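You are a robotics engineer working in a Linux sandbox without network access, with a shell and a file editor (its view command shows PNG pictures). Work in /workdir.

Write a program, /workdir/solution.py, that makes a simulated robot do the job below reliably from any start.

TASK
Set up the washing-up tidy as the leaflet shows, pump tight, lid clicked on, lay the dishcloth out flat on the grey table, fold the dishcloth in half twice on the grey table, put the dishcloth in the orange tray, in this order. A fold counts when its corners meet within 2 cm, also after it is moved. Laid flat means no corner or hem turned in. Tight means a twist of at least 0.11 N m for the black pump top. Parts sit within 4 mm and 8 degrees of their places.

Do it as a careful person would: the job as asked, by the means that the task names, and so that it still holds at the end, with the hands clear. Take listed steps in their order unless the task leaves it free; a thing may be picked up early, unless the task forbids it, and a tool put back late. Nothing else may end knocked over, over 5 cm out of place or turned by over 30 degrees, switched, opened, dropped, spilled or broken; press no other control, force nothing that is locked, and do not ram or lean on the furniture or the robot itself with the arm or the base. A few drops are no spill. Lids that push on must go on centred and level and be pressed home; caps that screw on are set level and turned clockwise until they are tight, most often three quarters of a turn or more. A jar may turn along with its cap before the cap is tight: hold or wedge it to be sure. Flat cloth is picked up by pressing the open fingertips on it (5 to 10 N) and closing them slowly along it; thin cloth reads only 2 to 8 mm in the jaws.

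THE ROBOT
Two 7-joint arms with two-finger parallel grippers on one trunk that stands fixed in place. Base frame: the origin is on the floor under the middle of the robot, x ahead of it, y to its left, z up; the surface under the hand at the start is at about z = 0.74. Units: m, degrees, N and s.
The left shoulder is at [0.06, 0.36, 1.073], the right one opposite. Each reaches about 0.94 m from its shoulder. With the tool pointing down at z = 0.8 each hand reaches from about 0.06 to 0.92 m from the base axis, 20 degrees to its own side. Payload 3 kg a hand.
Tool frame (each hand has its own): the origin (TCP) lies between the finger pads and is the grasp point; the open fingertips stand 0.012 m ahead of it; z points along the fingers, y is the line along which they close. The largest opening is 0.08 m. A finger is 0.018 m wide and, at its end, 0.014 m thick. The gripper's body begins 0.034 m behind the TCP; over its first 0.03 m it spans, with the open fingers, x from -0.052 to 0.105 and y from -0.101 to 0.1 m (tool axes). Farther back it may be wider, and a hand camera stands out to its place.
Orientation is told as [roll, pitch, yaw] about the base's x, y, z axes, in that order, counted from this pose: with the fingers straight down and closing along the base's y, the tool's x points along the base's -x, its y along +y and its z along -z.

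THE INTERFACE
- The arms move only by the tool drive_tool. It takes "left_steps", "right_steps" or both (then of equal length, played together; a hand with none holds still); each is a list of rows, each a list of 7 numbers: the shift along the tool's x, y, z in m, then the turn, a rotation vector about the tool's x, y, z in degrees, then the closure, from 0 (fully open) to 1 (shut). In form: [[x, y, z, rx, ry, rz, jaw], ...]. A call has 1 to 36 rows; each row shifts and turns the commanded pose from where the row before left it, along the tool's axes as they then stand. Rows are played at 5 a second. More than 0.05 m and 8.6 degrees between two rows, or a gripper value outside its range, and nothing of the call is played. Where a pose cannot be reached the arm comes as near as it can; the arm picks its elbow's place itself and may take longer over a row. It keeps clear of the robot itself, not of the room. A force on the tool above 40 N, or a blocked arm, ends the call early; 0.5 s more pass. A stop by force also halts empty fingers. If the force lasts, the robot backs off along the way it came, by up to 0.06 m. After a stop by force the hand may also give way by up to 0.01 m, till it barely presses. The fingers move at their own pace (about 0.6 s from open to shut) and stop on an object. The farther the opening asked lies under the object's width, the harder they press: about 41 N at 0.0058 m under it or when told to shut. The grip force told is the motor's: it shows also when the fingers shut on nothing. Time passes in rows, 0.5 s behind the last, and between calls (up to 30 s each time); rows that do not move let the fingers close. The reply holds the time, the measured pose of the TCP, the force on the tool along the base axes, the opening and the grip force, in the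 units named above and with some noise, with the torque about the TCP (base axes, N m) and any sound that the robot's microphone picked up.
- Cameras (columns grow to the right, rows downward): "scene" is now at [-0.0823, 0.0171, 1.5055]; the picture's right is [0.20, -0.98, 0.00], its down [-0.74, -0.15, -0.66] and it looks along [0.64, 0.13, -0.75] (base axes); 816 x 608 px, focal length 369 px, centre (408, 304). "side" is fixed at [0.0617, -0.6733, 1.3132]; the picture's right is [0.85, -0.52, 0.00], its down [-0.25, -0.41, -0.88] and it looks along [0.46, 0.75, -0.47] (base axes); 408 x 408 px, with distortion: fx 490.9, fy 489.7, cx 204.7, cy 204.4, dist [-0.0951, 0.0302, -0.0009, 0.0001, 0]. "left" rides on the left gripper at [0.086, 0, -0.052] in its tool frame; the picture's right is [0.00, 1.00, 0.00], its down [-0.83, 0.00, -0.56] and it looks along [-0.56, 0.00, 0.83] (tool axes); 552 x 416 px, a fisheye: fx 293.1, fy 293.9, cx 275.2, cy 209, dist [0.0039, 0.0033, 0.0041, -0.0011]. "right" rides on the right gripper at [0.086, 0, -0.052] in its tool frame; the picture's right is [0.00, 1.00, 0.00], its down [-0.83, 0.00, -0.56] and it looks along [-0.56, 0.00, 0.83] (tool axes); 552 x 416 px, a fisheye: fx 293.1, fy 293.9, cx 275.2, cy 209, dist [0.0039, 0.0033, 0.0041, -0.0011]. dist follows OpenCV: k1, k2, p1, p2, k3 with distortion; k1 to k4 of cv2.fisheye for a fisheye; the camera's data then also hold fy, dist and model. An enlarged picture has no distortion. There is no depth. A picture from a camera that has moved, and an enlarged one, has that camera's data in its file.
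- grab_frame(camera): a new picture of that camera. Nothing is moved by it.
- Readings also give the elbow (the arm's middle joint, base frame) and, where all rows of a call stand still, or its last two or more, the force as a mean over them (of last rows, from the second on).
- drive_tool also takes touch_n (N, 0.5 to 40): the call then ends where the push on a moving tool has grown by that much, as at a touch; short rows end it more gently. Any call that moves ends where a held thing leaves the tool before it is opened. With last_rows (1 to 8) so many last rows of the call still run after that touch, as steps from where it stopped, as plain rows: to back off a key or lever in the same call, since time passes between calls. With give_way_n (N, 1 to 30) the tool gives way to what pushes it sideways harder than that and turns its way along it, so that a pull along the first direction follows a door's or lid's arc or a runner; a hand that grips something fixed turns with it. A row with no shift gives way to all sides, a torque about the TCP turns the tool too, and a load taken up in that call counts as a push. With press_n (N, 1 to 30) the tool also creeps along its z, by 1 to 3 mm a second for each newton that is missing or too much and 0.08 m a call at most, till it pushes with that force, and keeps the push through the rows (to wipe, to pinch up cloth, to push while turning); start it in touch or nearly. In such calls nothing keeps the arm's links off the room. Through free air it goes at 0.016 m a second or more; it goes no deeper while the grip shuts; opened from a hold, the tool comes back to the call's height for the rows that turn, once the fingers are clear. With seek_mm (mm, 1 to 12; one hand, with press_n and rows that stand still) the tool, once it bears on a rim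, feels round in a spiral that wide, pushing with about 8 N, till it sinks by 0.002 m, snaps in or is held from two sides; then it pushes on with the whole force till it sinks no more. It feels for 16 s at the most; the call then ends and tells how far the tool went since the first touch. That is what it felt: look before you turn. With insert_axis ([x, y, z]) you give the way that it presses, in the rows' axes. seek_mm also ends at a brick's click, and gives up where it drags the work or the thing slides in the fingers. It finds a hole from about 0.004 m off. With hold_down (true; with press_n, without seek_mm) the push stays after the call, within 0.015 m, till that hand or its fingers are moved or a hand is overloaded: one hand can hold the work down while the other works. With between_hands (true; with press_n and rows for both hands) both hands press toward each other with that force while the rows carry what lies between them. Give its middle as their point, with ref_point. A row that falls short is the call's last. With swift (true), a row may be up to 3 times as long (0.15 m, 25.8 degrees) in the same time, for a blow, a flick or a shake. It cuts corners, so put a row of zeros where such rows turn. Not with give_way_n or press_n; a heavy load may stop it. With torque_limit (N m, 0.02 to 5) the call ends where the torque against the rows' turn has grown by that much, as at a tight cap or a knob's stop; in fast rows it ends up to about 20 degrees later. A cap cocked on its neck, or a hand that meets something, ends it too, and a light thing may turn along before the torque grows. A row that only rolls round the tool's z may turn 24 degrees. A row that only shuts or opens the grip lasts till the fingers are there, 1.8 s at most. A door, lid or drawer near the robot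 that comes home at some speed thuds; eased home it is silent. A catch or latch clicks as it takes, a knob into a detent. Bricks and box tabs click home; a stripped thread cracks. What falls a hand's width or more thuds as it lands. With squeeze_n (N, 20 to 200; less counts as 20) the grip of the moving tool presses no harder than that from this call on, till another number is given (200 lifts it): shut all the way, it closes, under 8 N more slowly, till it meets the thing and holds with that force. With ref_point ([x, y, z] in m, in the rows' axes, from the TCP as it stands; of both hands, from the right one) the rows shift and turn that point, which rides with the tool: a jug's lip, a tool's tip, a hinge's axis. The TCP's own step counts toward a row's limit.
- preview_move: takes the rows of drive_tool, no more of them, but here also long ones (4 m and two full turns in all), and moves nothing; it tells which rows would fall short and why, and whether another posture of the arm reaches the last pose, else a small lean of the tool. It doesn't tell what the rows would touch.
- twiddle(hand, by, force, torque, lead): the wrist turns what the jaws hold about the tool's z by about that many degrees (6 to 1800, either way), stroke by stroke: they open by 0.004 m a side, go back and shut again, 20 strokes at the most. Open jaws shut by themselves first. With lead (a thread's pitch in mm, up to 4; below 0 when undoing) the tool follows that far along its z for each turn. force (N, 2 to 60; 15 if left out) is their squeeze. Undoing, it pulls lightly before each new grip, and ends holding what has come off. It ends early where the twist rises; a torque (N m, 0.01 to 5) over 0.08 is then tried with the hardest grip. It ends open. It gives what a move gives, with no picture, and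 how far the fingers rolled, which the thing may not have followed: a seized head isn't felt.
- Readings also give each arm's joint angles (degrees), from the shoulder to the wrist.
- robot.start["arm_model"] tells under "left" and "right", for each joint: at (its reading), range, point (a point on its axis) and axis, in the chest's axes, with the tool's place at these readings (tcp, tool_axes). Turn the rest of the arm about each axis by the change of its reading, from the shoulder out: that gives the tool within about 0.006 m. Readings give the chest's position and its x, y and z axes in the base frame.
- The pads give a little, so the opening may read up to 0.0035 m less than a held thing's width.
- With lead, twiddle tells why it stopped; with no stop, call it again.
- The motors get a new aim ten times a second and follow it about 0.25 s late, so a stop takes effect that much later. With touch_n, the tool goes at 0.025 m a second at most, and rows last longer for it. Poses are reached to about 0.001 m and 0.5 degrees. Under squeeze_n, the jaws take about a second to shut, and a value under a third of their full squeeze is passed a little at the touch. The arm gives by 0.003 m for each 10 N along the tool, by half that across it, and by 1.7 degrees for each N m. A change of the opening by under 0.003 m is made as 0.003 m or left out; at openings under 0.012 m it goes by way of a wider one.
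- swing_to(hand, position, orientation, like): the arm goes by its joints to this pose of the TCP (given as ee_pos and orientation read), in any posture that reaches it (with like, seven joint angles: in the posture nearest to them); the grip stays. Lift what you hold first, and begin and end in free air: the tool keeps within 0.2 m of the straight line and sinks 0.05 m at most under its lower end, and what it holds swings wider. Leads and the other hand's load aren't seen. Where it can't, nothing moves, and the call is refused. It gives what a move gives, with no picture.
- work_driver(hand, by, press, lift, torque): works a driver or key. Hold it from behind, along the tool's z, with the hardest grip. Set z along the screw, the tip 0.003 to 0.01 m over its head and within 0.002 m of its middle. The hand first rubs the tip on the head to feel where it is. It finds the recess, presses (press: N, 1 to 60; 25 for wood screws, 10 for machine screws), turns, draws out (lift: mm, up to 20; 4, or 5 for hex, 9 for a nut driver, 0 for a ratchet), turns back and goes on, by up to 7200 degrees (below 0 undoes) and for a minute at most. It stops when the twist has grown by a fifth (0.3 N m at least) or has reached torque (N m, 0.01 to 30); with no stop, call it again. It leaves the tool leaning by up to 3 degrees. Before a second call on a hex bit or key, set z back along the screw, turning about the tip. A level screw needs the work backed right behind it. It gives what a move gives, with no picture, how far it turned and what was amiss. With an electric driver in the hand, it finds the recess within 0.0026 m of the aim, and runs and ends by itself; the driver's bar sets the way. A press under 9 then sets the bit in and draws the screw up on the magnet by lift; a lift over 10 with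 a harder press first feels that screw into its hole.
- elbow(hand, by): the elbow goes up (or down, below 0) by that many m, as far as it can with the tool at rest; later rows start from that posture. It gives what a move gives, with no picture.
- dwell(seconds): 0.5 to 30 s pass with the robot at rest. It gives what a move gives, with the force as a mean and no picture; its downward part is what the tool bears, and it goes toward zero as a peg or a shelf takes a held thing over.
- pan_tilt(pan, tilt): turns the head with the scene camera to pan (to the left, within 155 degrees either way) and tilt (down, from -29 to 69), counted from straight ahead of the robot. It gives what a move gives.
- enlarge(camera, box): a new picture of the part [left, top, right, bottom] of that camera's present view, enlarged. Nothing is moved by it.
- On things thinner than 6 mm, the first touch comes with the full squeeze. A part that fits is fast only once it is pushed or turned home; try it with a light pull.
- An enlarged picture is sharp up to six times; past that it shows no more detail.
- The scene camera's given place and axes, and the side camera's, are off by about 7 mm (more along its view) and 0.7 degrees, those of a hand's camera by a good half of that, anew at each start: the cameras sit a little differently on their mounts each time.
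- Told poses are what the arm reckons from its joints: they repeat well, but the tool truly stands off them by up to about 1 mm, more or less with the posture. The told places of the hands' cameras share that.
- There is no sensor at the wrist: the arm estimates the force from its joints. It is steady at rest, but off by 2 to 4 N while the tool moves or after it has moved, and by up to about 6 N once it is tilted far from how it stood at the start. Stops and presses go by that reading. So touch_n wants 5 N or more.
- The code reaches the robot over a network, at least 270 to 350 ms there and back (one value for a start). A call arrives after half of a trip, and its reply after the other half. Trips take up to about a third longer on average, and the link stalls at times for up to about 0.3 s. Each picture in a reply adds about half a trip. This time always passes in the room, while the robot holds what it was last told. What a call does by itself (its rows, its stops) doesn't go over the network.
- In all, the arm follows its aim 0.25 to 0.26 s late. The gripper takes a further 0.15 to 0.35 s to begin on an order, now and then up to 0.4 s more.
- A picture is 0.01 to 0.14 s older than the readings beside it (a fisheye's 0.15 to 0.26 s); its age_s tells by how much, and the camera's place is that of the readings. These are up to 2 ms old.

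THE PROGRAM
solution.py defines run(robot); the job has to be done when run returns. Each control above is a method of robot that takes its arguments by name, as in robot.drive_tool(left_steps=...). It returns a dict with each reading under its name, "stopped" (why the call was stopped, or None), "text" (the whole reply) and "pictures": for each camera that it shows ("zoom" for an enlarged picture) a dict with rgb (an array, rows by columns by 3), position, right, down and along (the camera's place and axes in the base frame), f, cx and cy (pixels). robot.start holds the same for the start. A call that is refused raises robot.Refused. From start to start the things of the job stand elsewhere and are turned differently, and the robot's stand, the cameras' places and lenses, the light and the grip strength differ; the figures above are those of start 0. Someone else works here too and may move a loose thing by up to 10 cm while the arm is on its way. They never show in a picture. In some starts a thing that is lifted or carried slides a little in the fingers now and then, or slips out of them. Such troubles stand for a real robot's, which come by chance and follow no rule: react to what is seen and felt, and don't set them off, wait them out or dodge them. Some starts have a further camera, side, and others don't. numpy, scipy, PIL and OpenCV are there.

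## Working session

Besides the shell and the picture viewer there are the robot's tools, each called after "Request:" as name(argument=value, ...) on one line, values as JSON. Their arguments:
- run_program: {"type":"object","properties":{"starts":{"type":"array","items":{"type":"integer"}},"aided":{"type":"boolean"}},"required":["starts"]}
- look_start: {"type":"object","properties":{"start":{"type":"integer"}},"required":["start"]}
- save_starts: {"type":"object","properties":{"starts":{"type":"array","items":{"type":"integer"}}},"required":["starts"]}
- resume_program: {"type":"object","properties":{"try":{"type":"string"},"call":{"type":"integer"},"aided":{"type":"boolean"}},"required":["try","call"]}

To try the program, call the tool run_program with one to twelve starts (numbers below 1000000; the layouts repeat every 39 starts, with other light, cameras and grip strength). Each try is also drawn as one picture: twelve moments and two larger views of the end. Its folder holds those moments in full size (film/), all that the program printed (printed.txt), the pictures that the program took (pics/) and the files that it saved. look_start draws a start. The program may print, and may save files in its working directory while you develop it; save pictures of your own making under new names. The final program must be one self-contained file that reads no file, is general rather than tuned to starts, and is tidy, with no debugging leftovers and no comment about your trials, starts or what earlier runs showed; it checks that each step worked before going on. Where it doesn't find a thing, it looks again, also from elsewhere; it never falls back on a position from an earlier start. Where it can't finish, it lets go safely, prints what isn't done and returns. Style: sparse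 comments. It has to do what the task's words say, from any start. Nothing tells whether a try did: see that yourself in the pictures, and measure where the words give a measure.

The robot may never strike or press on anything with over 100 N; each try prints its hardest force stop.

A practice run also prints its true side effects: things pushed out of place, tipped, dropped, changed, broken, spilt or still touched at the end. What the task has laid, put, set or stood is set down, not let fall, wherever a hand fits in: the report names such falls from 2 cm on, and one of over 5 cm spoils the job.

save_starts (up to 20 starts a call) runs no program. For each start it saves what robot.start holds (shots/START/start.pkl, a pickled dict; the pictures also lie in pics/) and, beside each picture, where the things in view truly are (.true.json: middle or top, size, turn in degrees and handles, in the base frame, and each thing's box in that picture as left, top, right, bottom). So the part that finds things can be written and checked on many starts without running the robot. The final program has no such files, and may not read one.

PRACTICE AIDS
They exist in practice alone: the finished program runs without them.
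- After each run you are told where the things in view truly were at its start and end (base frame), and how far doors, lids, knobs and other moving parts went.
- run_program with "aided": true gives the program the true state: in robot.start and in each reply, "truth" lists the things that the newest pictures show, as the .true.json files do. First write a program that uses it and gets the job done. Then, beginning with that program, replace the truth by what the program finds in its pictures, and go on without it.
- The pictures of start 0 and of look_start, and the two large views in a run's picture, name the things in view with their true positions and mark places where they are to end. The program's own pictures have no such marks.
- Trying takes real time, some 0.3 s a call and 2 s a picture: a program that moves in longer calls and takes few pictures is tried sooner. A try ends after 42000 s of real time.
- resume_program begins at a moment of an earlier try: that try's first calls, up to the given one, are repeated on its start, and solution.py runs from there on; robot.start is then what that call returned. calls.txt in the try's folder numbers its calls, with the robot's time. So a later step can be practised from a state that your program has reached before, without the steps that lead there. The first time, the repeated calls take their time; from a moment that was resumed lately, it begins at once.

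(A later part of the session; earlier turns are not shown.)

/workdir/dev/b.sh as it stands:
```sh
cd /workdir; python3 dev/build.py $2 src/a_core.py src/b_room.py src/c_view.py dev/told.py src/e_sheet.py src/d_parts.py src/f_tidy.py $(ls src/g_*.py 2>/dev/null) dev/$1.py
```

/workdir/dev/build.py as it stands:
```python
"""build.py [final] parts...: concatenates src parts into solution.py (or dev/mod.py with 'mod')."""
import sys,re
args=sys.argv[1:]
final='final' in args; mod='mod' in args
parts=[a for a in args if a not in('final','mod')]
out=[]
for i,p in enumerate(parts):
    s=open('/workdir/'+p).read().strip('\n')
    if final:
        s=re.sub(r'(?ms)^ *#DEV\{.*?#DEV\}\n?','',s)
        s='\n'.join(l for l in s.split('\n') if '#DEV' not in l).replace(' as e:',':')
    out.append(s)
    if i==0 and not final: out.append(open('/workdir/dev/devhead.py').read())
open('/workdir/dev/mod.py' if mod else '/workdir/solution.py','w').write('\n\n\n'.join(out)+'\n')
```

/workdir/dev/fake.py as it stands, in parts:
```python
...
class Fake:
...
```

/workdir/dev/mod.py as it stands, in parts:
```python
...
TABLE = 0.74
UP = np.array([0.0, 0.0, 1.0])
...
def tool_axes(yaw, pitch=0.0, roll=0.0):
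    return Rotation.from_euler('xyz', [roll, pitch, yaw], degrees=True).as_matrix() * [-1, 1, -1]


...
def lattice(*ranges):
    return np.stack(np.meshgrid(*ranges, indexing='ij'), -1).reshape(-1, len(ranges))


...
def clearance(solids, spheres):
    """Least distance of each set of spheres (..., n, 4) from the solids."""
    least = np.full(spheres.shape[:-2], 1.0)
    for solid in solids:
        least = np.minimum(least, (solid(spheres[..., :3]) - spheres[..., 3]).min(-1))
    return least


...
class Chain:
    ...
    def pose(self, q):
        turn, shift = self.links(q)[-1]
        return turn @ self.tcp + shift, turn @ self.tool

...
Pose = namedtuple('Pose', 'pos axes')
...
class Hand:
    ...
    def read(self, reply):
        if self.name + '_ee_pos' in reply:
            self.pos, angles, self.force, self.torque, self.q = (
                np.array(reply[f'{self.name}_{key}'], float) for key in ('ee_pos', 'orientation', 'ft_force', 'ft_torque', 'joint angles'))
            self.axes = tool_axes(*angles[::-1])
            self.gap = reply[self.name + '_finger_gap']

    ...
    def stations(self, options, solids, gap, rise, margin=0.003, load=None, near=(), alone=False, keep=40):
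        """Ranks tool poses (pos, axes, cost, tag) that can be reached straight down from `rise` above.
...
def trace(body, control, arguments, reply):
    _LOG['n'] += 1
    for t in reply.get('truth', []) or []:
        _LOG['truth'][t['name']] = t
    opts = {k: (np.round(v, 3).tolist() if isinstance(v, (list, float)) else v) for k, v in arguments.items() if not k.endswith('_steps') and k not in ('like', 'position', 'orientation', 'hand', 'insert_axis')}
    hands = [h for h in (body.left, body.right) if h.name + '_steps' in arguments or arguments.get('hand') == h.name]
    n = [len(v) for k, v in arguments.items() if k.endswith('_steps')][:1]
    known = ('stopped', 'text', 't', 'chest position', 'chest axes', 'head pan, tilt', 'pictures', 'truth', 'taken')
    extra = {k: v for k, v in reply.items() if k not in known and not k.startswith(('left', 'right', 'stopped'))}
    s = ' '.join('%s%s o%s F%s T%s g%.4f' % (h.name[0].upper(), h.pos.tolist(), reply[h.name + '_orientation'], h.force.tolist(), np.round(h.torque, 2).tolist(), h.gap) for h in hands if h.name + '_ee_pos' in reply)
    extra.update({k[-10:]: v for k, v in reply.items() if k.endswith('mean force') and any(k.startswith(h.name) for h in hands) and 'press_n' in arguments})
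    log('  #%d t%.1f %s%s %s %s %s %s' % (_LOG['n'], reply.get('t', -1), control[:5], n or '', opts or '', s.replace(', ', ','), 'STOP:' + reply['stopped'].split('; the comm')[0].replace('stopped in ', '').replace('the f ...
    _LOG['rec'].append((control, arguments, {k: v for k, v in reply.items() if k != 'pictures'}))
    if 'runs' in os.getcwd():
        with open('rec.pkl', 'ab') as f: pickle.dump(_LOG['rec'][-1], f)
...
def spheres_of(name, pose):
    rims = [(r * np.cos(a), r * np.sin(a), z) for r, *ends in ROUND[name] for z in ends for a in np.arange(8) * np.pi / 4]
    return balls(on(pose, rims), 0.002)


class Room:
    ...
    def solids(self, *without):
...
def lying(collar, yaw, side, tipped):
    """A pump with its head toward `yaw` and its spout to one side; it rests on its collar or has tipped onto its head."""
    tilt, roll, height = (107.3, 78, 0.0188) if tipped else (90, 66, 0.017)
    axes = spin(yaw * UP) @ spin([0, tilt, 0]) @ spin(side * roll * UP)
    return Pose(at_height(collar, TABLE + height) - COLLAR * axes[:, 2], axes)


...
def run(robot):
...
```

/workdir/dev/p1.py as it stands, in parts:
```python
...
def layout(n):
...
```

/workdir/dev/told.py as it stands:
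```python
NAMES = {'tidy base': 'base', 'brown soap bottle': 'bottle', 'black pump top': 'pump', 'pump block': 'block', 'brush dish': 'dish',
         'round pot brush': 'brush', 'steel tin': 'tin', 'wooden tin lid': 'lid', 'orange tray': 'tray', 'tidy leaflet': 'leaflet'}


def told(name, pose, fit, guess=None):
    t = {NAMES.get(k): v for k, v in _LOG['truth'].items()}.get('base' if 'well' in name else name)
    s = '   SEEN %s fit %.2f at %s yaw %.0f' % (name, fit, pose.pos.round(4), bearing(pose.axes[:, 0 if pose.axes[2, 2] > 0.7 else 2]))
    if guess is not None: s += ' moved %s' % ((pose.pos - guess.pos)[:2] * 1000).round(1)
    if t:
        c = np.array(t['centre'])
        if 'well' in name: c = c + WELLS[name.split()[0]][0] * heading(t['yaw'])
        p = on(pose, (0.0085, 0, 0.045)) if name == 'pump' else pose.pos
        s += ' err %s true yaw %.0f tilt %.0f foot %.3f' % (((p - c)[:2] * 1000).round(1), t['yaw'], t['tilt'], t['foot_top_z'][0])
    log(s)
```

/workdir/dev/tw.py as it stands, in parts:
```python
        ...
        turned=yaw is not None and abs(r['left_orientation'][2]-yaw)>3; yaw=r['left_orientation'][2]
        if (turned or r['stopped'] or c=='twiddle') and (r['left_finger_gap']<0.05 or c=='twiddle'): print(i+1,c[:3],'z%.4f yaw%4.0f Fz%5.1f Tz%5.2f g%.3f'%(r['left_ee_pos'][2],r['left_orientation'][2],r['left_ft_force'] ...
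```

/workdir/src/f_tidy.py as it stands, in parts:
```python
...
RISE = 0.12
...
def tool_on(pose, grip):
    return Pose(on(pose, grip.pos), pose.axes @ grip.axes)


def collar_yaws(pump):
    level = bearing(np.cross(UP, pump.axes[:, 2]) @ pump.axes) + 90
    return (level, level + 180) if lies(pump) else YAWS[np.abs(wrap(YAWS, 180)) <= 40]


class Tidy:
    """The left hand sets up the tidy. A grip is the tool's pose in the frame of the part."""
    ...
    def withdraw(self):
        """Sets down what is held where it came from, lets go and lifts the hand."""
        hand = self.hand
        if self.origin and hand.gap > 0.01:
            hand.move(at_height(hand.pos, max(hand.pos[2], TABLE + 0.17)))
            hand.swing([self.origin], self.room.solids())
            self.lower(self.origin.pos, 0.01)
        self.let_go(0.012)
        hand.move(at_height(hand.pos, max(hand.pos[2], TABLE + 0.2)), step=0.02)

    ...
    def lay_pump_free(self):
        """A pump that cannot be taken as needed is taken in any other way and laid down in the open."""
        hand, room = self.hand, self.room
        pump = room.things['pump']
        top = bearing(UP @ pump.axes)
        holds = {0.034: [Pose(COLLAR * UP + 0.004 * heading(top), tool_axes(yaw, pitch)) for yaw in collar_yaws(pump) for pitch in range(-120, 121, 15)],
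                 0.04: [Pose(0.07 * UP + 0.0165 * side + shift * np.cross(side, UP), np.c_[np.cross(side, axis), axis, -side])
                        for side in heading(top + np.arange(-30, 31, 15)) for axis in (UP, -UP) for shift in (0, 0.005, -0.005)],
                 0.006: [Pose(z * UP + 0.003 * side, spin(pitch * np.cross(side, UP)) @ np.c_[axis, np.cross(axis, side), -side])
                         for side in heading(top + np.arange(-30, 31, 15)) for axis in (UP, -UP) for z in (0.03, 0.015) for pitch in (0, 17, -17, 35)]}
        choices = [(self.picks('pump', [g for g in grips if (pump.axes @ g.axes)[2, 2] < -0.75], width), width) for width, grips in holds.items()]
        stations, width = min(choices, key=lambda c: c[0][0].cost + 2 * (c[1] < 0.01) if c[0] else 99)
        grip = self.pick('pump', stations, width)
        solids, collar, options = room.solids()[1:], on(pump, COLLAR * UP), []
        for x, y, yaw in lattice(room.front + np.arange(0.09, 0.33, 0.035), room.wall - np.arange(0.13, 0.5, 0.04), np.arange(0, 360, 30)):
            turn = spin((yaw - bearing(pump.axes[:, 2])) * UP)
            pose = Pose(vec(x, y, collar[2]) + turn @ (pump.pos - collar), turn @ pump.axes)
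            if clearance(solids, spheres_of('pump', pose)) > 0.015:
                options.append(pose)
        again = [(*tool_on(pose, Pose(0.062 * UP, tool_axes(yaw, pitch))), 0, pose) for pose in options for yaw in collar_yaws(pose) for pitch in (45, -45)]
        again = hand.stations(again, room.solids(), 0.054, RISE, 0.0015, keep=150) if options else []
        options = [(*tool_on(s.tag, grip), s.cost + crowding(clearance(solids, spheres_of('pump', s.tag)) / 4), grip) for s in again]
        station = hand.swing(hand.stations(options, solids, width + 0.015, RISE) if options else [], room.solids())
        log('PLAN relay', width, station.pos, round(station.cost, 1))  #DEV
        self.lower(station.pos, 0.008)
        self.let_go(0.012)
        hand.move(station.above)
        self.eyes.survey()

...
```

```bash
cd /workdir; python3 - <<'EOF'
s=open('src/f_tidy.py').read()
old=s[s.index("        solids, collar, options = room.solids()[1:]"):s.index("        options = [(*tool_on(s.tag, grip), s.cost")]
new='''        solids = room.solids()[1:]
        spots = lattice(room.front + np.arange(0.09, 0.33, 0.035), room.wall - np.arange(0.13, 0.5, 0.04), np.arange(0, 360, 30))
        poses = [lying(spot, spot[2], np.sign(pump.axes[2, 1]), False) for spot in spots]
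        again = [(*tool_on(pose, Pose(0.062 * UP, tool_axes(yaw, pitch))), 0, pose) for pose in poses
                 if clearance(solids, spheres_of('pump', pose)) > 0.015 for yaw in collar_yaws(pose) for pitch in (45, -45)]
        again = hand.stations(again, room.solids(), 0.054, RISE, 0.0015, keep=150) if again else []
'''
s=s.replace(old,new)
open('src/f_tidy.py','w').write(s)
EOF
sh dev/b.sh r_asm mod; cd dev; (python3 p3.py 1 50 > v/p3a.txt &  python3 p3.py 2 50 > v/p3b.txt; wait); cat v/p3a.txt v/p3b.txt | grep FAIL;  cat v/p3a.txt v/p3b.txt | grep relay | grep -v FAIL| sed 's/.*PLAN pump //' | cut -d' ' -f1 | sort -n | tr '\n' ' '; N=2 python3 p1.py 9 13 3 6 | grep -v '^  #'
```

```text
13 dx 0.38 dy 0.07 yaw 43 tip 1 FAIL no pick [] [] 0s
1 dx 0.39 dy 0.06 yaw 132 tip 1 FAIL no pick [] [] 0s
12 dx 0.10 dy 0.06 yaw 326 tip 0 FAIL no pick [] [] 0s
7 dx 0.33 dy 0.08 yaw 196 tip 0 FAIL no pick [] [] 0s
7 dx 0.31 dy 0.07 yaw 18 tip 0 FAIL no pick [] [] 0s
2.7 2.7 2.7 2.7 2.7 2.7 2.8 2.8 2.8 2.8 2.8 2.8 2.8 2.8 2.9 2.9 2.9 2.9 2.9 2.9 2.9 2.9 2.9 2.9 2.9 2.9 3.0 3.0 3.0 3.0 3.0 3.0 3.0 3.0 3.0 3.1 3.1 3.1 3.1 3.1 3.1 3.1 3.2 3.2 3.2 3.2 3.2 3.2 3.3 3.3 3.3 3.3 3.4 3.4 3.5 3.6 3.6 3.6 3.8 3.9 4.7 ===== 9
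PLAN bottle 4.1 -20.0 0.069 room 0.0059 0.0605
PLAN bottle 3.8 -20.0 0.074 room 0.0089 0.0576
   end grip 2.2 room 0.0060
PLAN relay 0.04 [0.492  0.1073 0.7721] 2.8
   short by -0.0060
PLAN pump 2.9 -45.0 0.062 room 0.0022 0.0276
PLAN strokes 0.2 0 40
   cpu 4
===== 13
PLAN bottle 2.9 0.0 0.069 room 0.0050 0.0543
PLAN bottle 2.1 0.0 0.074 room 0.0100 0.0572
   end grip 0.9 room 0.0090
PLAN relay 0.034 [0.606 0.229 0.761] 2.9
   short by -0.0060
PLAN pump 3.1 -45.0 0.062 room 0.0022 0.0276
PLAN strokes 0.3 0 120
   cpu 5
===== 3
PLAN bottle 3.1 0.0 0.069 room 0.0050 0.0382
PLAN bottle 2.3 0.0 0.074 room 0.0100 0.0382
   end grip 0.6 room 0.0125
PLAN relay 0.04 [0.3902 0.3064 0.7729] 3.0
   short by -0.0060
PLAN pump 3.9 -45.0 0.062 room 0.0022 0.0118
PLAN strokes 2.4 0 120
   cpu 5
===== 6
PLAN bottle 5.3 -30.0 0.069 room 0.0047 0.0345
   end grip 0.8 room 0.0189
PLAN relay 0.04 [0.4331 0.0475 0.7738] 2.9
   short by -0.0060
PLAN pump 2.8 -45.0 0.062 room 0.0022 0.0276
PLAN strokes 0.3 0 -120
   cpu 3
```

```bash
cd /workdir; sed -i 's/if self.origin and hand.gap > 0.01:/if self.origin and hand.gap > 0.003:/' src/f_tidy.py; sh dev/b.sh r_asm mod; cd dev; cat > p4.py <<'EOF'
"""Smoke test of the assembly code with a stand-in robot."""
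from p1 import *
n=int(sys.argv[1]); true=layout(n)
class F2(Fake):
    width=0.03
    def reply(s):
        r=Fake.reply(s); r['pictures']={**r['pictures'],'zoom':r['pictures']['left']}; return r
    def drive_tool(s,**kw):
        r=Fake.drive_tool(s,**kw)
        if s.gap['left']<0.001: r['left_finger_gap']=F2.width-0.001
        if 'touch_n' in kw and kw['touch_n']==6: pass
        return r
real_settle=mod.settle
def scan(name,*a,**k): return true.things[name]
def settle(name,sights,pose,reach,turn=0.0):
    real_settle(name,sights,pose,reach,turn)
    return pose,(2.0 if name.endswith('well') or pose.pos[2]<TABLE+.003 or any(p.axes[2,2]<.7 for p in [pose]) or reach!=0.008 else 0.1)
if len(sys.argv)>2: mod.scan=scan; mod.settle=settle
op=Tidy.pick
def pick(self,name,st,width): F2.width=width; return op(self,name,st,width)
Tidy.pick=pick
mod.trace=lambda *a:None
t0=time.time(); mod.run(F2(n)); print(time.time()-t0)
EOF
python3 p4.py 0 2>&1 | tail -40; python3 p4.py 0 m 2>&1 | cut -c1-110 | tail -150 | grep -v SEEN
```

```text
edges 0.3920 0.6015
   SEEN base fit 1.07 at [0.7388 0.3999 0.74  ] yaw 90
   SEEN bottle fit 1.75 at [0.5305 0.5059 0.74  ] yaw 0
   SEEN dish fit 1.17 at [0.4795 0.2984 0.74  ] yaw 0
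   SEEN tin fit 0.80 at [0.612  0.5268 0.74  ] yaw 0
   SEEN lid fit 0.95 at [0.6399 0.2451 0.74  ] yaw 0
   SEEN block fit 1.11 at [0.6849 0.4742 0.74  ] yaw 1
   SEEN brush fit 0.90 at [0.4896 0.3845 0.74  ] yaw 0
   SEEN pump fit 1.53 at [0.9097 0.2801 0.757 ] yaw -106
mount [ 0.0812  0.025  -0.6369  0.0053  0.0083 -0.0003] rms 0.08 trusted 21.0
   SEEN base fit 1.08 at [0.7395 0.3999 0.74  ] yaw 90
   SEEN bottle fit 1.75 at [0.531  0.5061 0.74  ] yaw 0
   SEEN dish fit 1.18 at [0.4796 0.2982 0.74  ] yaw 0
   SEEN tin fit 0.81 at [0.6127 0.5269 0.74  ] yaw 0
   SEEN lid fit 0.95 at [0.6405 0.2447 0.74  ] yaw 0
   SEEN block fit 1.11 at [0.6856 0.4743 0.74  ] yaw 1
   SEEN brush fit 0.90 at [0.4897 0.3843 0.74  ] yaw 0
   SEEN pump fit 1.52 at [0.9106 0.2797 0.757 ] yaw -105
edges 0.3920 0.6015
   SEEN tray fit 0.22 at [ 0.8379 -0.0329  0.74  ] yaw 134
   SEEN tray fit 0.22 at [ 0.8382 -0.0332  0.74  ] yaw 134
   SEEN tray fit 0.22 at [ 0.8379 -0.0332  0.74  ] yaw 134
FAILED the tray is not in view
FAILED the tray is not in view
22.127545833587646
edges 0.3920 0.6015
mount [0. 0. 0. 0. 0. 0.] rms 0.00 trusted 21.0
edges 0.3920 0.6015
PLAN bottle 1.9 0.0 0.069 room 0.0050 0.0630
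PLAN bottle 1.3 0.0 0.074 room 0.0099 0.0680
   gap 0.049
TROUBLE the bottle has slipped
PLAN bottle 1.8 0.0 0.069 room 0.0050 0.0630
PLAN bottle 1.2 0.0 0.074 room 0.0100 0.0680
   gap 0.049
TROUBLE the bottle has slipped
PLAN bottle 1.8 0.0 0.069 room 0.0050 0.0630
PLAN bottle 1.2 0.0 0.074 room 0.0100 0.0680
   gap 0.049
TROUBLE the bottle has slipped
PLAN bottle 1.8 0.0 0.069 room 0.0050 0.0630
PLAN bottle 1.2 0.0 0.074 room 0.0100 0.0680
   gap 0.049
TROUBLE the bottle has slipped
PLAN bottle 1.8 0.0 0.069 room 0.0050 0.0630
PLAN bottle 1.2 0.0 0.074 room 0.0100 0.0680
   gap 0.049
TROUBLE the bottle has slipped
PLAN bottle 1.8 0.0 0.069 room 0.0050 0.0630
PLAN bottle 1.2 0.0 0.074 room 0.0100 0.0680
   gap 0.049
TROUBLE the bottle has slipped
FAILED the bottle has slipped
FAILED the bottle has slipped
53.57182836532593
```

```bash
cd /workdir/dev; python3 - <<'EOF'
s=open('p4.py').read()
s=s.replace("r=Fake.reply(s); r['pictures']","r=Fake.reply(s)\n        if s.gap['left']<0.001: r['left_finger_gap']=F2.width-0.001\n        r['pictures']")
s=s.replace("op=Tidy.pick","osd=Tidy.screw_down\ndef sd(self): F2.width=0.034; return osd(self)\nTidy.screw_down=sd\nop=Tidy.pick")
open('p4.py','w').write(s)
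EOF
python3 p4.py 0 m 2>&1 | cut -c1-110 | grep -v SEEN | tail -90
```

```text
edges 0.3920 0.6015
mount [0. 0. 0. 0. 0. 0.] rms 0.00 trusted 21.0
edges 0.3920 0.6015
PLAN bottle 1.9 0.0 0.069 room 0.0050 0.0630
PLAN bottle 1.3 0.0 0.074 room 0.0099 0.0680
   gap 0.049
   short by -0.0060
PLAN pump 6.1 -65.0 0.062 room 0.0023 0.0240
   gap 0.033
   short by -0.0060
PLAN strokes 0.4 0 -30
   stroke late 0 turn 90 force 0 twist 0.00 z 0.8465
   stroke late 0 turn 90 force 0 twist 0.00 z 0.8465
   stroke late 0 turn 90 force 0 twist 0.00 z 0.8465
   stroke late 0 turn 90 force 0 twist 0.00 z 0.8465
   stroke late 0 turn 90 force 0 twist 0.00 z 0.8465
   stroke late 0 turn 90 force 0 twist 0.00 z 0.8411
   stroke late 0 turn 90 force 0 twist 0.00 z 0.8411
   stroke late 0 turn 45 force 0 twist 0.00 z 0.8379
   stroke late 0 turn 45 force 0 twist 0.00 z 0.8510
   twist 0.00
   stroke late 0 turn 45 force 0 twist 0.00 z 0.8366
   stroke late 0 turn 45 force 0 twist 0.00 z 0.8510
   twist 0.00
   stroke late 0 turn 45 force 0 twist 0.00 z 0.8357
   stroke late 0 turn 45 force 0 twist 0.00 z 0.8510
   twist 0.00
   spout off -151
   stroke late 0 turn 90 force 0 twist 0.00 z 0.8510
   stroke late 0 turn 90 force 0 twist 0.00 z 0.8510
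   stroke late 0 turn 30 force 0 twist 0.00 z 0.8510
   spout off -1
PLAN dish 2.5 0.0 0.029 room 0.0170 0.0078
PLAN dish 2.2 10.0 0.0306 room 0.0172 0.0149
   gap 0.055
   short by -0.0060
PLAN brush 1.0 0.0 0.052 room 0.0220 0.0132
   gap 0.031
   short by -0.0060
PLAN tin 1.3 0.0 0.052 room 0.0110 0.0261
PLAN tin 1.0 0.0 0.062 room 0.0210 0.0319
   gap 0.043
   short by -0.0060
PLAN lid 1.3 0.0 0.0185 room 0.0065 0.0360
   gap 0.044
   short by -0.0060
   short by -0.0060
   short by -0.0060
done
20.096328020095825
```

```bash
cd /workdir; sh dev/b.sh r_asm; python3 -c "import ast;ast.parse(open('solution.py').read())"
```

```text
(no output)
```

Request:
run_program(starts=[39,40,42,43,45,47,48,49,50,51,52,55], aided=true)

```text
start 39: the program ran to its end; ended at 298 s after 108 calls; force stops 0; side effects: none; picture: runs/026_start39/film.png
truly, at the start (base frame, m): tidy base middle [0.737, 0.398, 0.751], turned 91.0 degrees; brown soap bottle middle [0.527, 0.503, 0.789], turned 24.0 degrees; brush dish middle [0.478, 0.295, 0.754], turned 95.0 degrees; steel tin middle [0.61, 0.525, 0.777], turned -11.0 degrees; round pot brush middle [0.485, 0.383, 0.772], turned 107.0 degrees; black pump top middle [0.606, 0.327, 0.754], turned -64.0 degrees; wooden tin lid middle [0.639, 0.242, 0.748], turned -25.0 degrees; dishcloth middle [0.654, 0.066, 0.756], its own corners [[0.624, 0.073, 0.741], [0.607, 0.003, 0.748], [0.685, -0.021, 0.741], [0.691, 0.191, 0.741]], 28% lying open; grey table top [0.748, 0.14, 0.74], turned -90.0 degrees; tray top [0.556, -0.181, 0.744], turned -96.0 degrees; pump block middle [0.589, 0.421, 0.768], turned -72.0 degrees; orange tray middle [0.556, -0.181, 0.751], turned -96.0 degrees
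truly, at the end (base frame, m): tidy base middle [0.737, 0.398, 0.751], turned 90.0 degrees; brown soap bottle middle [0.736, 0.328, 0.795], turned -23.0 degrees; brush dish middle [0.478, 0.295, 0.754], turned 95.0 degrees; steel tin middle [0.61, 0.525, 0.777], turned -11.0 degrees; round pot brush middle [0.485, 0.383, 0.772], turned 107.0 degrees; black pump top middle [0.606, 0.327, 0.754], turned -64.0 degrees; wooden tin lid middle [0.639, 0.242, 0.748], turned -25.0 degrees; dishcloth middle [0.654, 0.066, 0.756], its own corners [[0.624, 0.073, 0.741], [0.607, 0.003, 0.748], [0.685, -0.021, 0.741], [0.691, 0.191, 0.741]], 28% lying open; grey table top [0.748, 0.14, 0.74], turned -90.0 degrees; tray top [0.556, -0.181, 0.744], turned -96.0 degrees; pump block middle [0.589, 0.421, 0.768], turned -72.0 degrees; orange tray middle [0.556, -0.181, 0.751], turned -96.0 degrees
FAILED the grip on the pump has missed

start 40: the program ran to its end; ended at 269 s after 128 calls; force stops 0; side effects: none; picture: runs/026_start40/film.png
truly, at the start (base frame, m): tidy base middle [0.639, 0.334, 0.751], turned -78.0 degrees; brown soap bottle middle [0.508, 0.442, 0.789], turned -70.0 degrees; brush dish middle [0.359, 0.332, 0.754], turned -24.0 degrees; steel tin middle [0.583, 0.498, 0.777], turned -160.0 degrees; round pot brush middle [0.335, 0.472, 0.772], turned 103.0 degrees; black pump top middle [0.469, 0.185, 0.754], turned 125.0 degrees; wooden tin lid middle [0.37, 0.124, 0.748], turned 59.0 degrees; dishcloth middle [0.548, 0.036, 0.758], its own corners [[0.511, 0.053, 0.741], [0.495, -0.03, 0.761], [0.538, -0.049, 0.741], [0.661, 0.138, 0.741]], 30% lying open; grey table top [0.648, 0.09, 0.74], turned -90.0 degrees; tray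 top [0.573, -0.156, 0.744], turned -101.0 degrees; pump block middle [0.507, 0.358, 0.768], turned -121.0 degrees; orange tray middle [0.573, -0.156, 0.751], turned -101.0 degrees; tidy leaflet middle [0.875, 0.281, 0.873], turned -91.0 degrees
truly, at the end (base frame, m): tidy base middle [0.639, 0.334, 0.751], turned -78.0 degrees; brown soap bottle middle [0.559, 0.356, 0.771], turned -22.0 degrees; brush dish middle [0.359, 0.332, 0.754], turned -24.0 degrees; steel tin middle [0.583, 0.498, 0.777], turned -160.0 degrees; round pot brush middle [0.335, 0.472, 0.772], turned 103.0 degrees; black pump top middle [0.543, 0.322, 0.768], turned 151.0 degrees; wooden tin lid middle [0.37, 0.124, 0.748], turned 59.0 degrees; dishcloth middle [0.548, 0.036, 0.758], its own corners [[0.511, 0.053, 0.741], [0.495, -0.03, 0.761], [0.538, -0.049, 0.741], [0.661, 0.138, 0.741]], 30% lying open; grey table top [0.648, 0.09, 0.74], turned -90.0 degrees; tray top [0.573, -0.156, 0.744], turned -101.0 degrees; pump block middle [0.505, 0.359, 0.768], turned -119.0 degrees; tidy leaflet middle [0.875, 0.281, 0.873], turned -91.0 degrees; orange tray middle [0.573, -0.156, 0.751], turned -101.0 degrees
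FAILED the pump is not where it was

start 42: the program ran to its end; ended at 382 s after 160 calls; force stops 0; side effects: none; picture: runs/026_start42/film.png
truly, at the start (base frame, m): tidy base middle [0.598, 0.44, 0.751], turned -4.0 degrees; brown soap bottle middle [0.401, 0.389, 0.789], turned -25.0 degrees; brush dish middle [0.36, 0.129, 0.754], turned 49.0 degrees; steel tin middle [0.612, 0.202, 0.777], turned -81.0 degrees; round pot brush middle [0.424, 0.495, 0.772], turned -159.0 degrees; black pump top middle [0.602, 0.292, 0.754], turned -131.0 degrees; wooden tin lid middle [0.448, 0.202, 0.748], turned 20.0 degrees; dishcloth middle [0.54, 0.022, 0.759], its own corners [[0.514, 0.026, 0.741], [0.48, -0.049, 0.75], [0.543, -0.063, 0.743], [0.619, 0.145, 0.741]], 29% lying open; grey table top [0.648, 0.09, 0.74], turned -90.0 degrees; tray top [0.506, -0.174, 0.744], turned -80.0 degrees; pump block middle [0.511, 0.35, 0.768], turned -91.0 degrees; orange tray middle [0.506, -0.174, 0.751], turned -80.0 degrees; tidy leaflet middle [0.84, 0.24, 0.873], turned -90.0 degrees
truly, at the end (base frame, m): tidy base middle [0.597, 0.439, 0.751], turned -3.0 degrees; brown soap bottle middle [0.403, 0.425, 0.765], turned 126.0 degrees; brush dish middle [0.36, 0.129, 0.754], turned 49.0 degrees; steel tin middle [0.612, 0.202, 0.777], turned -81.0 degrees; round pot brush middle [0.422, 0.496, 0.772], turned -159.0 degrees; black pump top middle [0.427, 0.452, 0.761], turned 126.0 degrees; wooden tin lid middle [0.448, 0.202, 0.748], turned 20.0 degrees; dishcloth middle [0.54, 0.022, 0.759], its own corners [[0.514, 0.026, 0.741], [0.48, -0.049, 0.75], [0.543, -0.063, 0.743], [0.619, 0.145, 0.741]], 29% lying open; grey table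 top [0.648, 0.09, 0.74], turned -90.0 degrees; tray top [0.506, -0.174, 0.744], turned -80.0 degrees; pump block middle [0.511, 0.35, 0.768], turned -91.0 degrees; tidy leaflet middle [0.84, 0.24, 0.873], turned -90.0 degrees; orange tray middle [0.506, -0.174, 0.751], turned -80.0 degrees
FAILED the grip on the pump has missed

start 43: the program ran to its end; ended at 240 s after 88 calls; force stops 0; side effects: none; picture: runs/026_start43/film.png
truly, at the start (base frame, m): tidy base middle [0.759, 0.449, 0.751], turned 121.0 degrees; brown soap bottle middle [0.608, 0.539, 0.789], turned -74.0 degrees; brush dish middle [0.462, 0.564, 0.754], turned -55.0 degrees; steel tin middle [0.585, 0.318, 0.777], turned -85.0 degrees; round pot brush middle [0.533, 0.446, 0.772], turned -2.0 degrees; black pump top middle [0.434, 0.436, 0.754], turned -164.0 degrees; wooden tin lid middle [0.506, 0.298, 0.748], turned -26.0 degrees; dishcloth middle [0.666, 0.116, 0.757], its own corners [[0.64, 0.135, 0.741], [0.625, 0.034, 0.764], [0.656, 0.018, 0.752], [0.768, 0.213, 0.741]], 30% lying open; grey table top [0.748, 0.19, 0.74], turned -90.0 degrees; tray top [0.574, -0.051, 0.744], turned -97.0 degrees; orange tray middle [0.574, -0.051, 0.751], turned -97.0 degrees; pump block middle [0.624, 0.462, 0.768], turned -72.0 degrees
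truly, at the end (base frame, m): tidy base middle [0.759, 0.449, 0.751], turned 121.0 degrees; brown soap bottle middle [0.794, 0.389, 0.795], turned -54.0 degrees; brush dish middle [0.462, 0.564, 0.754], turned -55.0 degrees; steel tin middle [0.585, 0.318, 0.777], turned -85.0 degrees; round pot brush middle [0.533, 0.446, 0.772], turned -2.0 degrees; black pump top middle [0.434, 0.436, 0.754], turned -164.0 degrees; wooden tin lid middle [0.506, 0.298, 0.748], turned -26.0 degrees; dishcloth middle [0.666, 0.116, 0.757], its own corners [[0.64, 0.135, 0.741], [0.625, 0.034, 0.764], [0.656, 0.018, 0.752], [0.768, 0.213, 0.741]], 30% lying open; grey table top [0.748, 0.19, 0.74], turned -90.0 degrees; tray top [0.574, -0.051, 0.744], turned -97.0 degrees; pump block middle [0.624, 0.462, 0.768], turned -72.0 degrees
FAILED the left arm was stopped: stopped (left hand): the arm was blocked; the commanded pose is now the measured one

start 45: the program ran to its end; ended at 379 s after 136 calls; force stops 0; side effects: none; picture: runs/026_start45/film.png
truly, at the start (base frame, m): tidy base middle [0.712, 0.293, 0.751], turned 89.0 degrees; brown soap bottle middle [0.718, 0.522, 0.789], turned 74.0 degrees; brush dish middle [0.611, 0.445, 0.754], turned 25.0 degrees; steel tin middle [0.447, 0.201, 0.777], turned -145.0 degrees; round pot brush middle [0.613, 0.197, 0.772], turned -21.0 degrees; black pump top middle [0.418, 0.46, 0.754], turned 96.0 degrees; wooden tin lid middle [0.605, 0.279, 0.748], turned -152.0 degrees; dishcloth middle [0.592, 0.032, 0.759], its own corners [[0.576, 0.046, 0.741], [0.543, -0.019, 0.768], [0.567, -0.038, 0.808], [0.712, 0.113, 0.745]], 21% lying open; grey table top [0.698, 0.09, 0.74], turned -90.0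 degrees; tray top [0.551, -0.172, 0.744], turned -82.0 degrees; pump block middle [0.527, 0.359, 0.768], turned -111.0 degrees; orange tray middle [0.551, -0.172, 0.751], turned -82.0 degrees
truly, at the end (base frame, m): tidy base middle [0.712, 0.293, 0.751], turned 89.0 degrees; brown soap bottle middle [0.71, 0.222, 0.795], turned 45.0 degrees; brush dish middle [0.611, 0.445, 0.754], turned 25.0 degrees; steel tin middle [0.447, 0.201, 0.777], turned -145.0 degrees; round pot brush middle [0.613, 0.197, 0.772], turned -21.0 degrees; black pump top middle [0.44, 0.074, 0.754], turned -1.0 degrees; wooden tin lid middle [0.605, 0.279, 0.748], turned -152.0 degrees; dishcloth middle [0.592, 0.032, 0.759], its own corners [[0.576, 0.046, 0.741], [0.543, -0.019, 0.768], [0.567, -0.038, 0.808], [0.712, 0.113, 0.745]], 21% lying open; grey table top [0.698, 0.09, 0.74], turned -90.0 degrees; tray top [0.551, -0.172, 0.744], turned -82.0 degrees; pump block middle [0.527, 0.359, 0.768], turned -111.0 degrees; orange tray middle [0.551, -0.172, 0.751], turned -82.0 degrees
FAILED the grip on the pump has missed

start 47: the program ran to its end; ended at 380 s after 156 calls; force stops 0; side effects: none; picture: runs/026_start47/film.png
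truly, at the start (base frame, m): tidy base middle [0.582, 0.363, 0.751], turned -89.0 degrees; brown soap bottle middle [0.399, 0.317, 0.789], turned -4.0 degrees; brush dish middle [0.425, 0.515, 0.754], turned 67.0 degrees; steel tin middle [0.49, 0.336, 0.777], turned -170.0 degrees; round pot brush middle [0.52, 0.562, 0.772], turned -44.0 degrees; black pump top middle [0.376, 0.184, 0.754], turned -11.0 degrees; wooden tin lid middle [0.335, 0.511, 0.748], turned -103.0 degrees; dishcloth middle [0.504, 0.096, 0.755], its own corners [[0.478, 0.106, 0.741], [0.466, -0.003, 0.741], [0.48, 0.009, 0.744], [0.603, 0.208, 0.741]], 27% lying open; grey table top [0.598, 0.14, 0.74], turned -90.0 degrees; tray top [0.434, -0.174, 0.744], turned -92.0 degrees; pump block middle [0.481, 0.427, 0.768], turned -70.0 degrees; orange tray middle [0.434, -0.174, 0.751], turned -92.0 degrees; tidy leaflet middle [0.803, 0.337, 0.873], turned -86.0 degrees
truly, at the end (base frame, m): tidy base middle [0.579, 0.361, 0.751], turned -88.0 degrees; brown soap bottle middle [0.568, 0.503, 0.776], turned -5.0 degrees; brush dish middle [0.425, 0.515, 0.754], turned 67.0 degrees; steel tin middle [0.49, 0.336, 0.777], turned -170.0 degrees; round pot brush middle [0.519, 0.561, 0.772], turned -44.0 degrees; black pump top middle [0.564, 0.54, 0.769], turned 17.0 degrees; wooden tin lid middle [0.335, 0.511, 0.748], turned -103.0 degrees; dishcloth middle [0.504, 0.096, 0.755], its own corners [[0.478, 0.106, 0.741], [0.466, -0.003, 0.741], [0.48, 0.009, 0.744], [0.603, 0.208, 0.741]], 27% lying open; grey table top [0.598, 0.14, 0.74], turned -90.0 degrees; tray top [0.434, -0.174, 0.744], turned -92.0 degrees; pump block middle [0.481, 0.427, 0.768], turned -70.0 degrees; tidy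 leaflet middle [0.803, 0.337, 0.873], turned -86.0 degrees; orange tray middle [0.434, -0.174, 0.751], turned -92.0 degrees; drip stand insert middle [0.724, -0.585, 0.937], turned -90.0 degrees; drip stand middle [0.729, -0.585, 0.926], turned -90.0 degrees
FAILED the pump is not where it was

start 48: the program ran to its end; ended at 347 s after 128 calls; force stops 0; side effects: none; picture: runs/026_start48/film.png
truly, at the start (base frame, m): tidy base middle [0.793, 0.359, 0.751], turned 101.0 degrees; brown soap bottle middle [0.576, 0.506, 0.789], turned 75.0 degrees; brush dish middle [0.509, 0.406, 0.754], turned 81.0 degrees; steel tin middle [0.613, 0.214, 0.777], turned 105.0 degrees; round pot brush middle [0.501, 0.482, 0.772], turned 8.0 degrees; black pump top middle [0.703, 0.486, 0.761], turned 25.0 degrees; wooden tin lid middle [0.539, 0.315, 0.748], turned -16.0 degrees; dishcloth middle [0.678, -0.014, 0.757], its own corners [[0.653, -0.008, 0.741], [0.63, -0.069, 0.749], [0.662, -0.104, 0.741], [0.769, 0.093, 0.751]], 28% lying open; grey table top [0.748, 0.09, 0.74], turned -90.0 degrees; tray top [0.659, -0.225, 0.744], turned -87.0 degrees; pump block middle [0.61, 0.397, 0.768], turned -68.0 degrees; orange tray middle [0.659, -0.225, 0.751], turned -87.0 degrees
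truly, at the end (base frame, m): tidy base middle [0.794, 0.356, 0.751], turned 102.0 degrees; brown soap bottle middle [0.806, 0.286, 0.795], turned 25.0 degrees; brush dish middle [0.509, 0.406, 0.754], turned 81.0 degrees; steel tin middle [0.613, 0.214, 0.777], turned 105.0 degrees; round pot brush middle [0.501, 0.482, 0.772], turned 8.0 degrees; black pump top middle [0.482, 0.148, 0.761], turned -30.0 degrees; wooden tin lid middle [0.539, 0.315, 0.748], turned -16.0 degrees; dishcloth middle [0.678, -0.014, 0.757], its own corners [[0.653, -0.008, 0.741], [0.63, -0.069, 0.749], [0.662, -0.104, 0.741], [0.769, 0.093, 0.751]], 28% lying open; grey table top [0.748, 0.09, 0.74], turned -90.0 degrees; tray top [0.659, -0.225, 0.744], turned -87.0 degrees; pump block middle [0.61, 0.397, 0.768], turned -68.0 degrees
FAILED there is no free way for the left arm

start 49: the program ran to its end; ended at 361 s after 134 calls; force stops 0; side effects: none; picture: runs/026_start49/film.png
truly, at the start (base frame, m): tidy base middle [0.68, 0.413, 0.751], turned -90.0 degrees; brown soap bottle middle [0.567, 0.46, 0.789], turned 0.0 degrees; brush dish middle [0.511, 0.246, 0.754], turned -95.0 degrees; steel tin middle [0.5, 0.351, 0.777], turned -94.0 degrees; round pot brush middle [0.474, 0.457, 0.772], turned -112.0 degrees; black pump top middle [0.57, 0.336, 0.791], turned -66.0 degrees; wooden tin lid middle [0.333, 0.266, 0.748], turned -1.0 degrees; dishcloth middle [0.57, 0.122, 0.756], its own corners [[0.524, 0.118, 0.741], [0.516, 0.036, 0.773], [0.576, 0.04, 0.741], [0.58, 0.194, 0.751]], 30% lying open; grey table top [0.648, 0.14, 0.74], turned -90.0 degrees; tray top [0.569, -0.138, 0.744], turned -90.0 degrees; pump block middle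 [0.578, 0.339, 0.768], turned -66.0 degrees; orange tray middle [0.569, -0.138, 0.751], turned -90.0 degrees
truly, at the end (base frame, m): tidy base middle [0.68, 0.414, 0.751], turned -90.0 degrees; brown soap bottle middle [0.669, 0.467, 0.8], turned -29.0 degrees; brush dish middle [0.512, 0.245, 0.754], turned -94.0 degrees; steel tin middle [0.5, 0.351, 0.777], turned -94.0 degrees; round pot brush middle [0.474, 0.457, 0.772], turned -112.0 degrees; black pump top middle [0.423, 0.302, 0.761], turned 65.0 degrees; wooden tin lid middle [0.333, 0.266, 0.748], turned -1.0 degrees; dishcloth middle [0.57, 0.122, 0.756], its own corners [[0.524, 0.118, 0.741], [0.516, 0.036, 0.773], [0.576, 0.04, 0.741], [0.58, 0.194, 0.751]], 30% lying open; grey table top [0.648, 0.14, 0.74], turned -90.0 degrees; tray top [0.569, -0.138, 0.744], turned -90.0 degrees; pump block middle [0.589, 0.34, 0.768], turned -66.0 degrees
FAILED the grip on the pump has missed

start 50: the program ran to its end; ended at 283 s after 127 calls; force stops 0; side effects: none; picture: runs/026_start50/film.png
truly, at the start (base frame, m): tidy base middle [0.609, 0.369, 0.751], turned -91.0 degrees; brown soap bottle middle [0.507, 0.394, 0.789], turned -85.0 degrees; brush dish middle [0.416, 0.358, 0.754], turned -128.0 degrees; steel tin middle [0.421, 0.494, 0.777], turned 167.0 degrees; round pot brush middle [0.406, 0.275, 0.772], turned -96.0 degrees; black pump top middle [0.715, 0.353, 0.754], turned -38.0 degrees; wooden tin lid middle [0.334, 0.202, 0.748], turned -119.0 degrees; dishcloth middle [0.558, 0.041, 0.758], its own corners [[0.535, 0.049, 0.741], [0.5, 0.018, 0.761], [0.539, -0.049, 0.741], [0.661, 0.136, 0.741]], 29% lying open; grey table top [0.648,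 0.09, 0.74], turned -90.0 degrees; tray top [0.512, -0.226, 0.744], turned -94.0 degrees; pump block middle [0.523, 0.269, 0.768], turned -87.0 degrees; orange tray middle [0.512, -0.226, 0.751], turned -94.0 degrees
truly, at the end (base frame, m): tidy base middle [0.609, 0.367, 0.751], turned -91.0 degrees; brown soap bottle middle [0.621, 0.46, 0.786], turned -6.0 degrees; brush dish middle [0.416, 0.358, 0.754], turned -128.0 degrees; steel tin middle [0.421, 0.494, 0.777], turned 167.0 degrees; round pot brush middle [0.406, 0.275, 0.772], turned -96.0 degrees; black pump top middle [0.621, 0.497, 0.794], turned -6.0 degrees; wooden tin lid middle [0.334, 0.202, 0.748], turned -119.0 degrees; dishcloth middle [0.558, 0.041, 0.758], its own corners [[0.535, 0.049, 0.741], [0.5, 0.018, 0.761], [0.539, -0.049, 0.741], [0.661, 0.136, 0.741]], 29% lying open; grey table top [0.648, 0.09, 0.74], turned -90.0 degrees; tray top [0.512, -0.226, 0.744], turned -94.0 degrees; pump block middle [0.523, 0.269, 0.768], turned -87.0 degrees; tidy leaflet middle [0.871, 0.299, 0.873], turned -90.0 degrees; orange tray middle [0.512, -0.226, 0.751], turned -94.0 degrees
FAILED the pump is not where it was

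start 51: the program ran to its end; ended at 573 s after 240 calls; force stops 0; side effects: none; picture: runs/026_start51/film.png
truly, at the start (base frame, m): tidy base middle [0.853, 0.324, 0.751], turned -102.0 degrees; brown soap bottle middle [0.731, 0.196, 0.789], turned -6.0 degrees; brush dish middle [0.604, 0.437, 0.754], turned -142.0 degrees; steel tin middle [0.695, 0.278, 0.777], turned 84.0 degrees; round pot brush middle [0.512, 0.339, 0.772], turned 118.0 degrees; black pump top middle [0.479, 0.454, 0.754], turned 133.0 degrees; wooden tin lid middle [0.7, 0.418, 0.748], turned 18.0 degrees; dishcloth middle [0.739, 0.025, 0.761], its own corners [[0.711, 0.038, 0.741], [0.708, -0.05, 0.765], [0.737, -0.059, 0.76], [0.767, 0.116, 0.745]], 20% lying open; grey table top [0.798, 0.09, 0.74], turned -90.0 degrees; tray top [0.66, -0.208, 0.744], turned -94.0 degrees; orange tray middle [0.66, -0.208, 0.751], turned -94.0 degrees; pump block middle [0.561, 0.242, 0.768], turned -108.0 degrees
truly, at the end (base frame, m): tidy base middle [0.835, 0.363, 0.751], turned -119.0 degrees; brown soap bottle middle [0.907, 0.302, 0.768], turned 32.0 degrees; brush dish middle [0.604, 0.437, 0.754], turned -142.0 degrees; steel tin middle [0.695, 0.278, 0.777], turned 84.0 degrees; round pot brush middle [0.512, 0.339, 0.772], turned 118.0 degrees; black pump top middle [0.885, 0.326, 0.766], turned -144.0 degrees; wooden tin lid middle [0.7, 0.418, 0.748], turned 18.0 degrees; dishcloth middle [0.739, 0.025, 0.761], its own corners [[0.711, 0.038, 0.741], [0.708, -0.05, 0.765], [0.737, -0.059, 0.76], [0.767, 0.116, 0.745]], 20% lying open; grey table top [0.798, 0.09, 0.74], turned -90.0 degrees; tray top [0.66, -0.208, 0.744], turned -94.0 degrees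; tidy leaflet middle [1.041, 0.263, 0.873], turned -90.0 degrees; pump block middle [0.561, 0.242, 0.768], turned -108.0 degrees
FAILED the grip on the pump has missed

start 52: the program ran to its end; ended at 377 s after 170 calls; force stops 0; side effects: none; picture: runs/026_start52/film.png
truly, at the start (base frame, m): tidy base middle [0.718, 0.392, 0.751], turned -85.0 degrees; brown soap bottle middle [0.401, 0.41, 0.789], turned 42.0 degrees; brush dish middle [0.517, 0.528, 0.754], turned 177.0 degrees; steel tin middle [0.41, 0.502, 0.777], turned 135.0 degrees; round pot brush middle [0.498, 0.318, 0.772], turned -108.0 degrees; black pump top middle [0.589, 0.332, 0.754], turned 158.0 degrees; wooden tin lid middle [0.424, 0.14, 0.748], turned -115.0 degrees; dishcloth middle [0.567, 0.053, 0.759], its own corners [[0.541, 0.073, 0.741], [0.495, 0.026, 0.752], [0.541, -0.029, 0.752], [0.656, 0.147, 0.754]], 20% lying open; grey table top [0.698, 0.14, 0.74], turned -90.0 degrees; tray top [0.597, -0.137, 0.744], turned -113.0 degrees; orange tray middle [0.597, -0.137, 0.751], turned -113.0 degrees; pump block middle [0.607, 0.421, 0.768], turned -76.0 degrees
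truly, at the end (base frame, m): tidy base middle [0.716, 0.387, 0.751], turned -84.0 degrees; brown soap bottle middle [0.741, 0.38, 0.786], turned -67.0 degrees; brush dish middle [0.517, 0.528, 0.754], turned 177.0 degrees; steel tin middle [0.41, 0.502, 0.777], turned 135.0 degrees; round pot brush middle [0.498, 0.318, 0.772], turned -108.0 degrees; black pump top middle [0.708, 0.372, 0.772], turned -106.0 degrees; wooden tin lid middle [0.424, 0.14, 0.748], turned -115.0 degrees; dishcloth middle [0.567, 0.053, 0.759], its own corners [[0.541, 0.073, 0.741], [0.495, 0.026, 0.752], [0.541, -0.029, 0.752], [0.656, 0.147, 0.754]], 20% lying open; grey table top [0.698, 0.14, 0.74], turned -90.0 degrees; tray top [0.597, -0.137, 0.744], turned -113.0 degrees; pump block middle [0.607, 0.421, 0.768], turned -76.0 degrees; tidy leaflet middle [0.888, 0.356, 0.873], turned -90.0 degrees
FAILED the grip on the pump has missed

start 55: the program ran to its end; ended at 333 s after 122 calls; force stops 0; side effects: none; picture: runs/026_start55/film.png
truly, at the start (base frame, m): tidy base middle [0.742, 0.347, 0.751], turned -70.0 degrees; brown soap bottle middle [0.582, 0.498, 0.789], turned 58.0 degrees; brush dish middle [0.457, 0.264, 0.754], turned 167.0 degrees; steel tin middle [0.615, 0.32, 0.777], turned -90.0 degrees; round pot brush middle [0.479, 0.463, 0.772], turned -144.0 degrees; black pump top middle [0.565, 0.393, 0.761], turned -52.0 degrees; wooden tin lid middle [0.592, 0.243, 0.748], turned 98.0 degrees; dishcloth middle [0.64, 0.069, 0.757], its own corners [[0.612, 0.088, 0.741], [0.564, 0.029, 0.75], [0.641, -0.039, 0.741], [0.744, 0.175, 0.741]], 32% lying open; grey table top [0.748, 0.14, 0.74], turned -90.0 degrees; tray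 top [0.7, -0.186, 0.744], turned -95.0 degrees; orange tray middle [0.7, -0.186, 0.751], turned -95.0 degrees; pump block middle [0.599, 0.407, 0.768], turned -84.0 degrees
truly, at the end (base frame, m): tidy base middle [0.742, 0.347, 0.751], turned -70.0 degrees; brown soap bottle middle [0.718, 0.413, 0.795], turned 28.0 degrees; brush dish middle [0.457, 0.264, 0.754], turned 167.0 degrees; steel tin middle [0.615, 0.32, 0.777], turned -90.0 degrees; round pot brush middle [0.479, 0.463, 0.772], turned -144.0 degrees; black pump top middle [0.463, 0.05, 0.761], turned -118.0 degrees; wooden tin lid middle [0.592, 0.243, 0.748], turned 98.0 degrees; dishcloth middle [0.64, 0.069, 0.757], its own corners [[0.612, 0.088, 0.741], [0.564, 0.029, 0.75], [0.641, -0.039, 0.741], [0.744, 0.175, 0.741]], 32% lying open; grey table top [0.748, 0.14, 0.74], turned -90.0 degrees; tray top [0.7, -0.186, 0.744], turned -95.0 degrees; pump block middle [0.615, 0.409, 0.768], turned -67.0 degrees
FAILED the pump is not where it was
```

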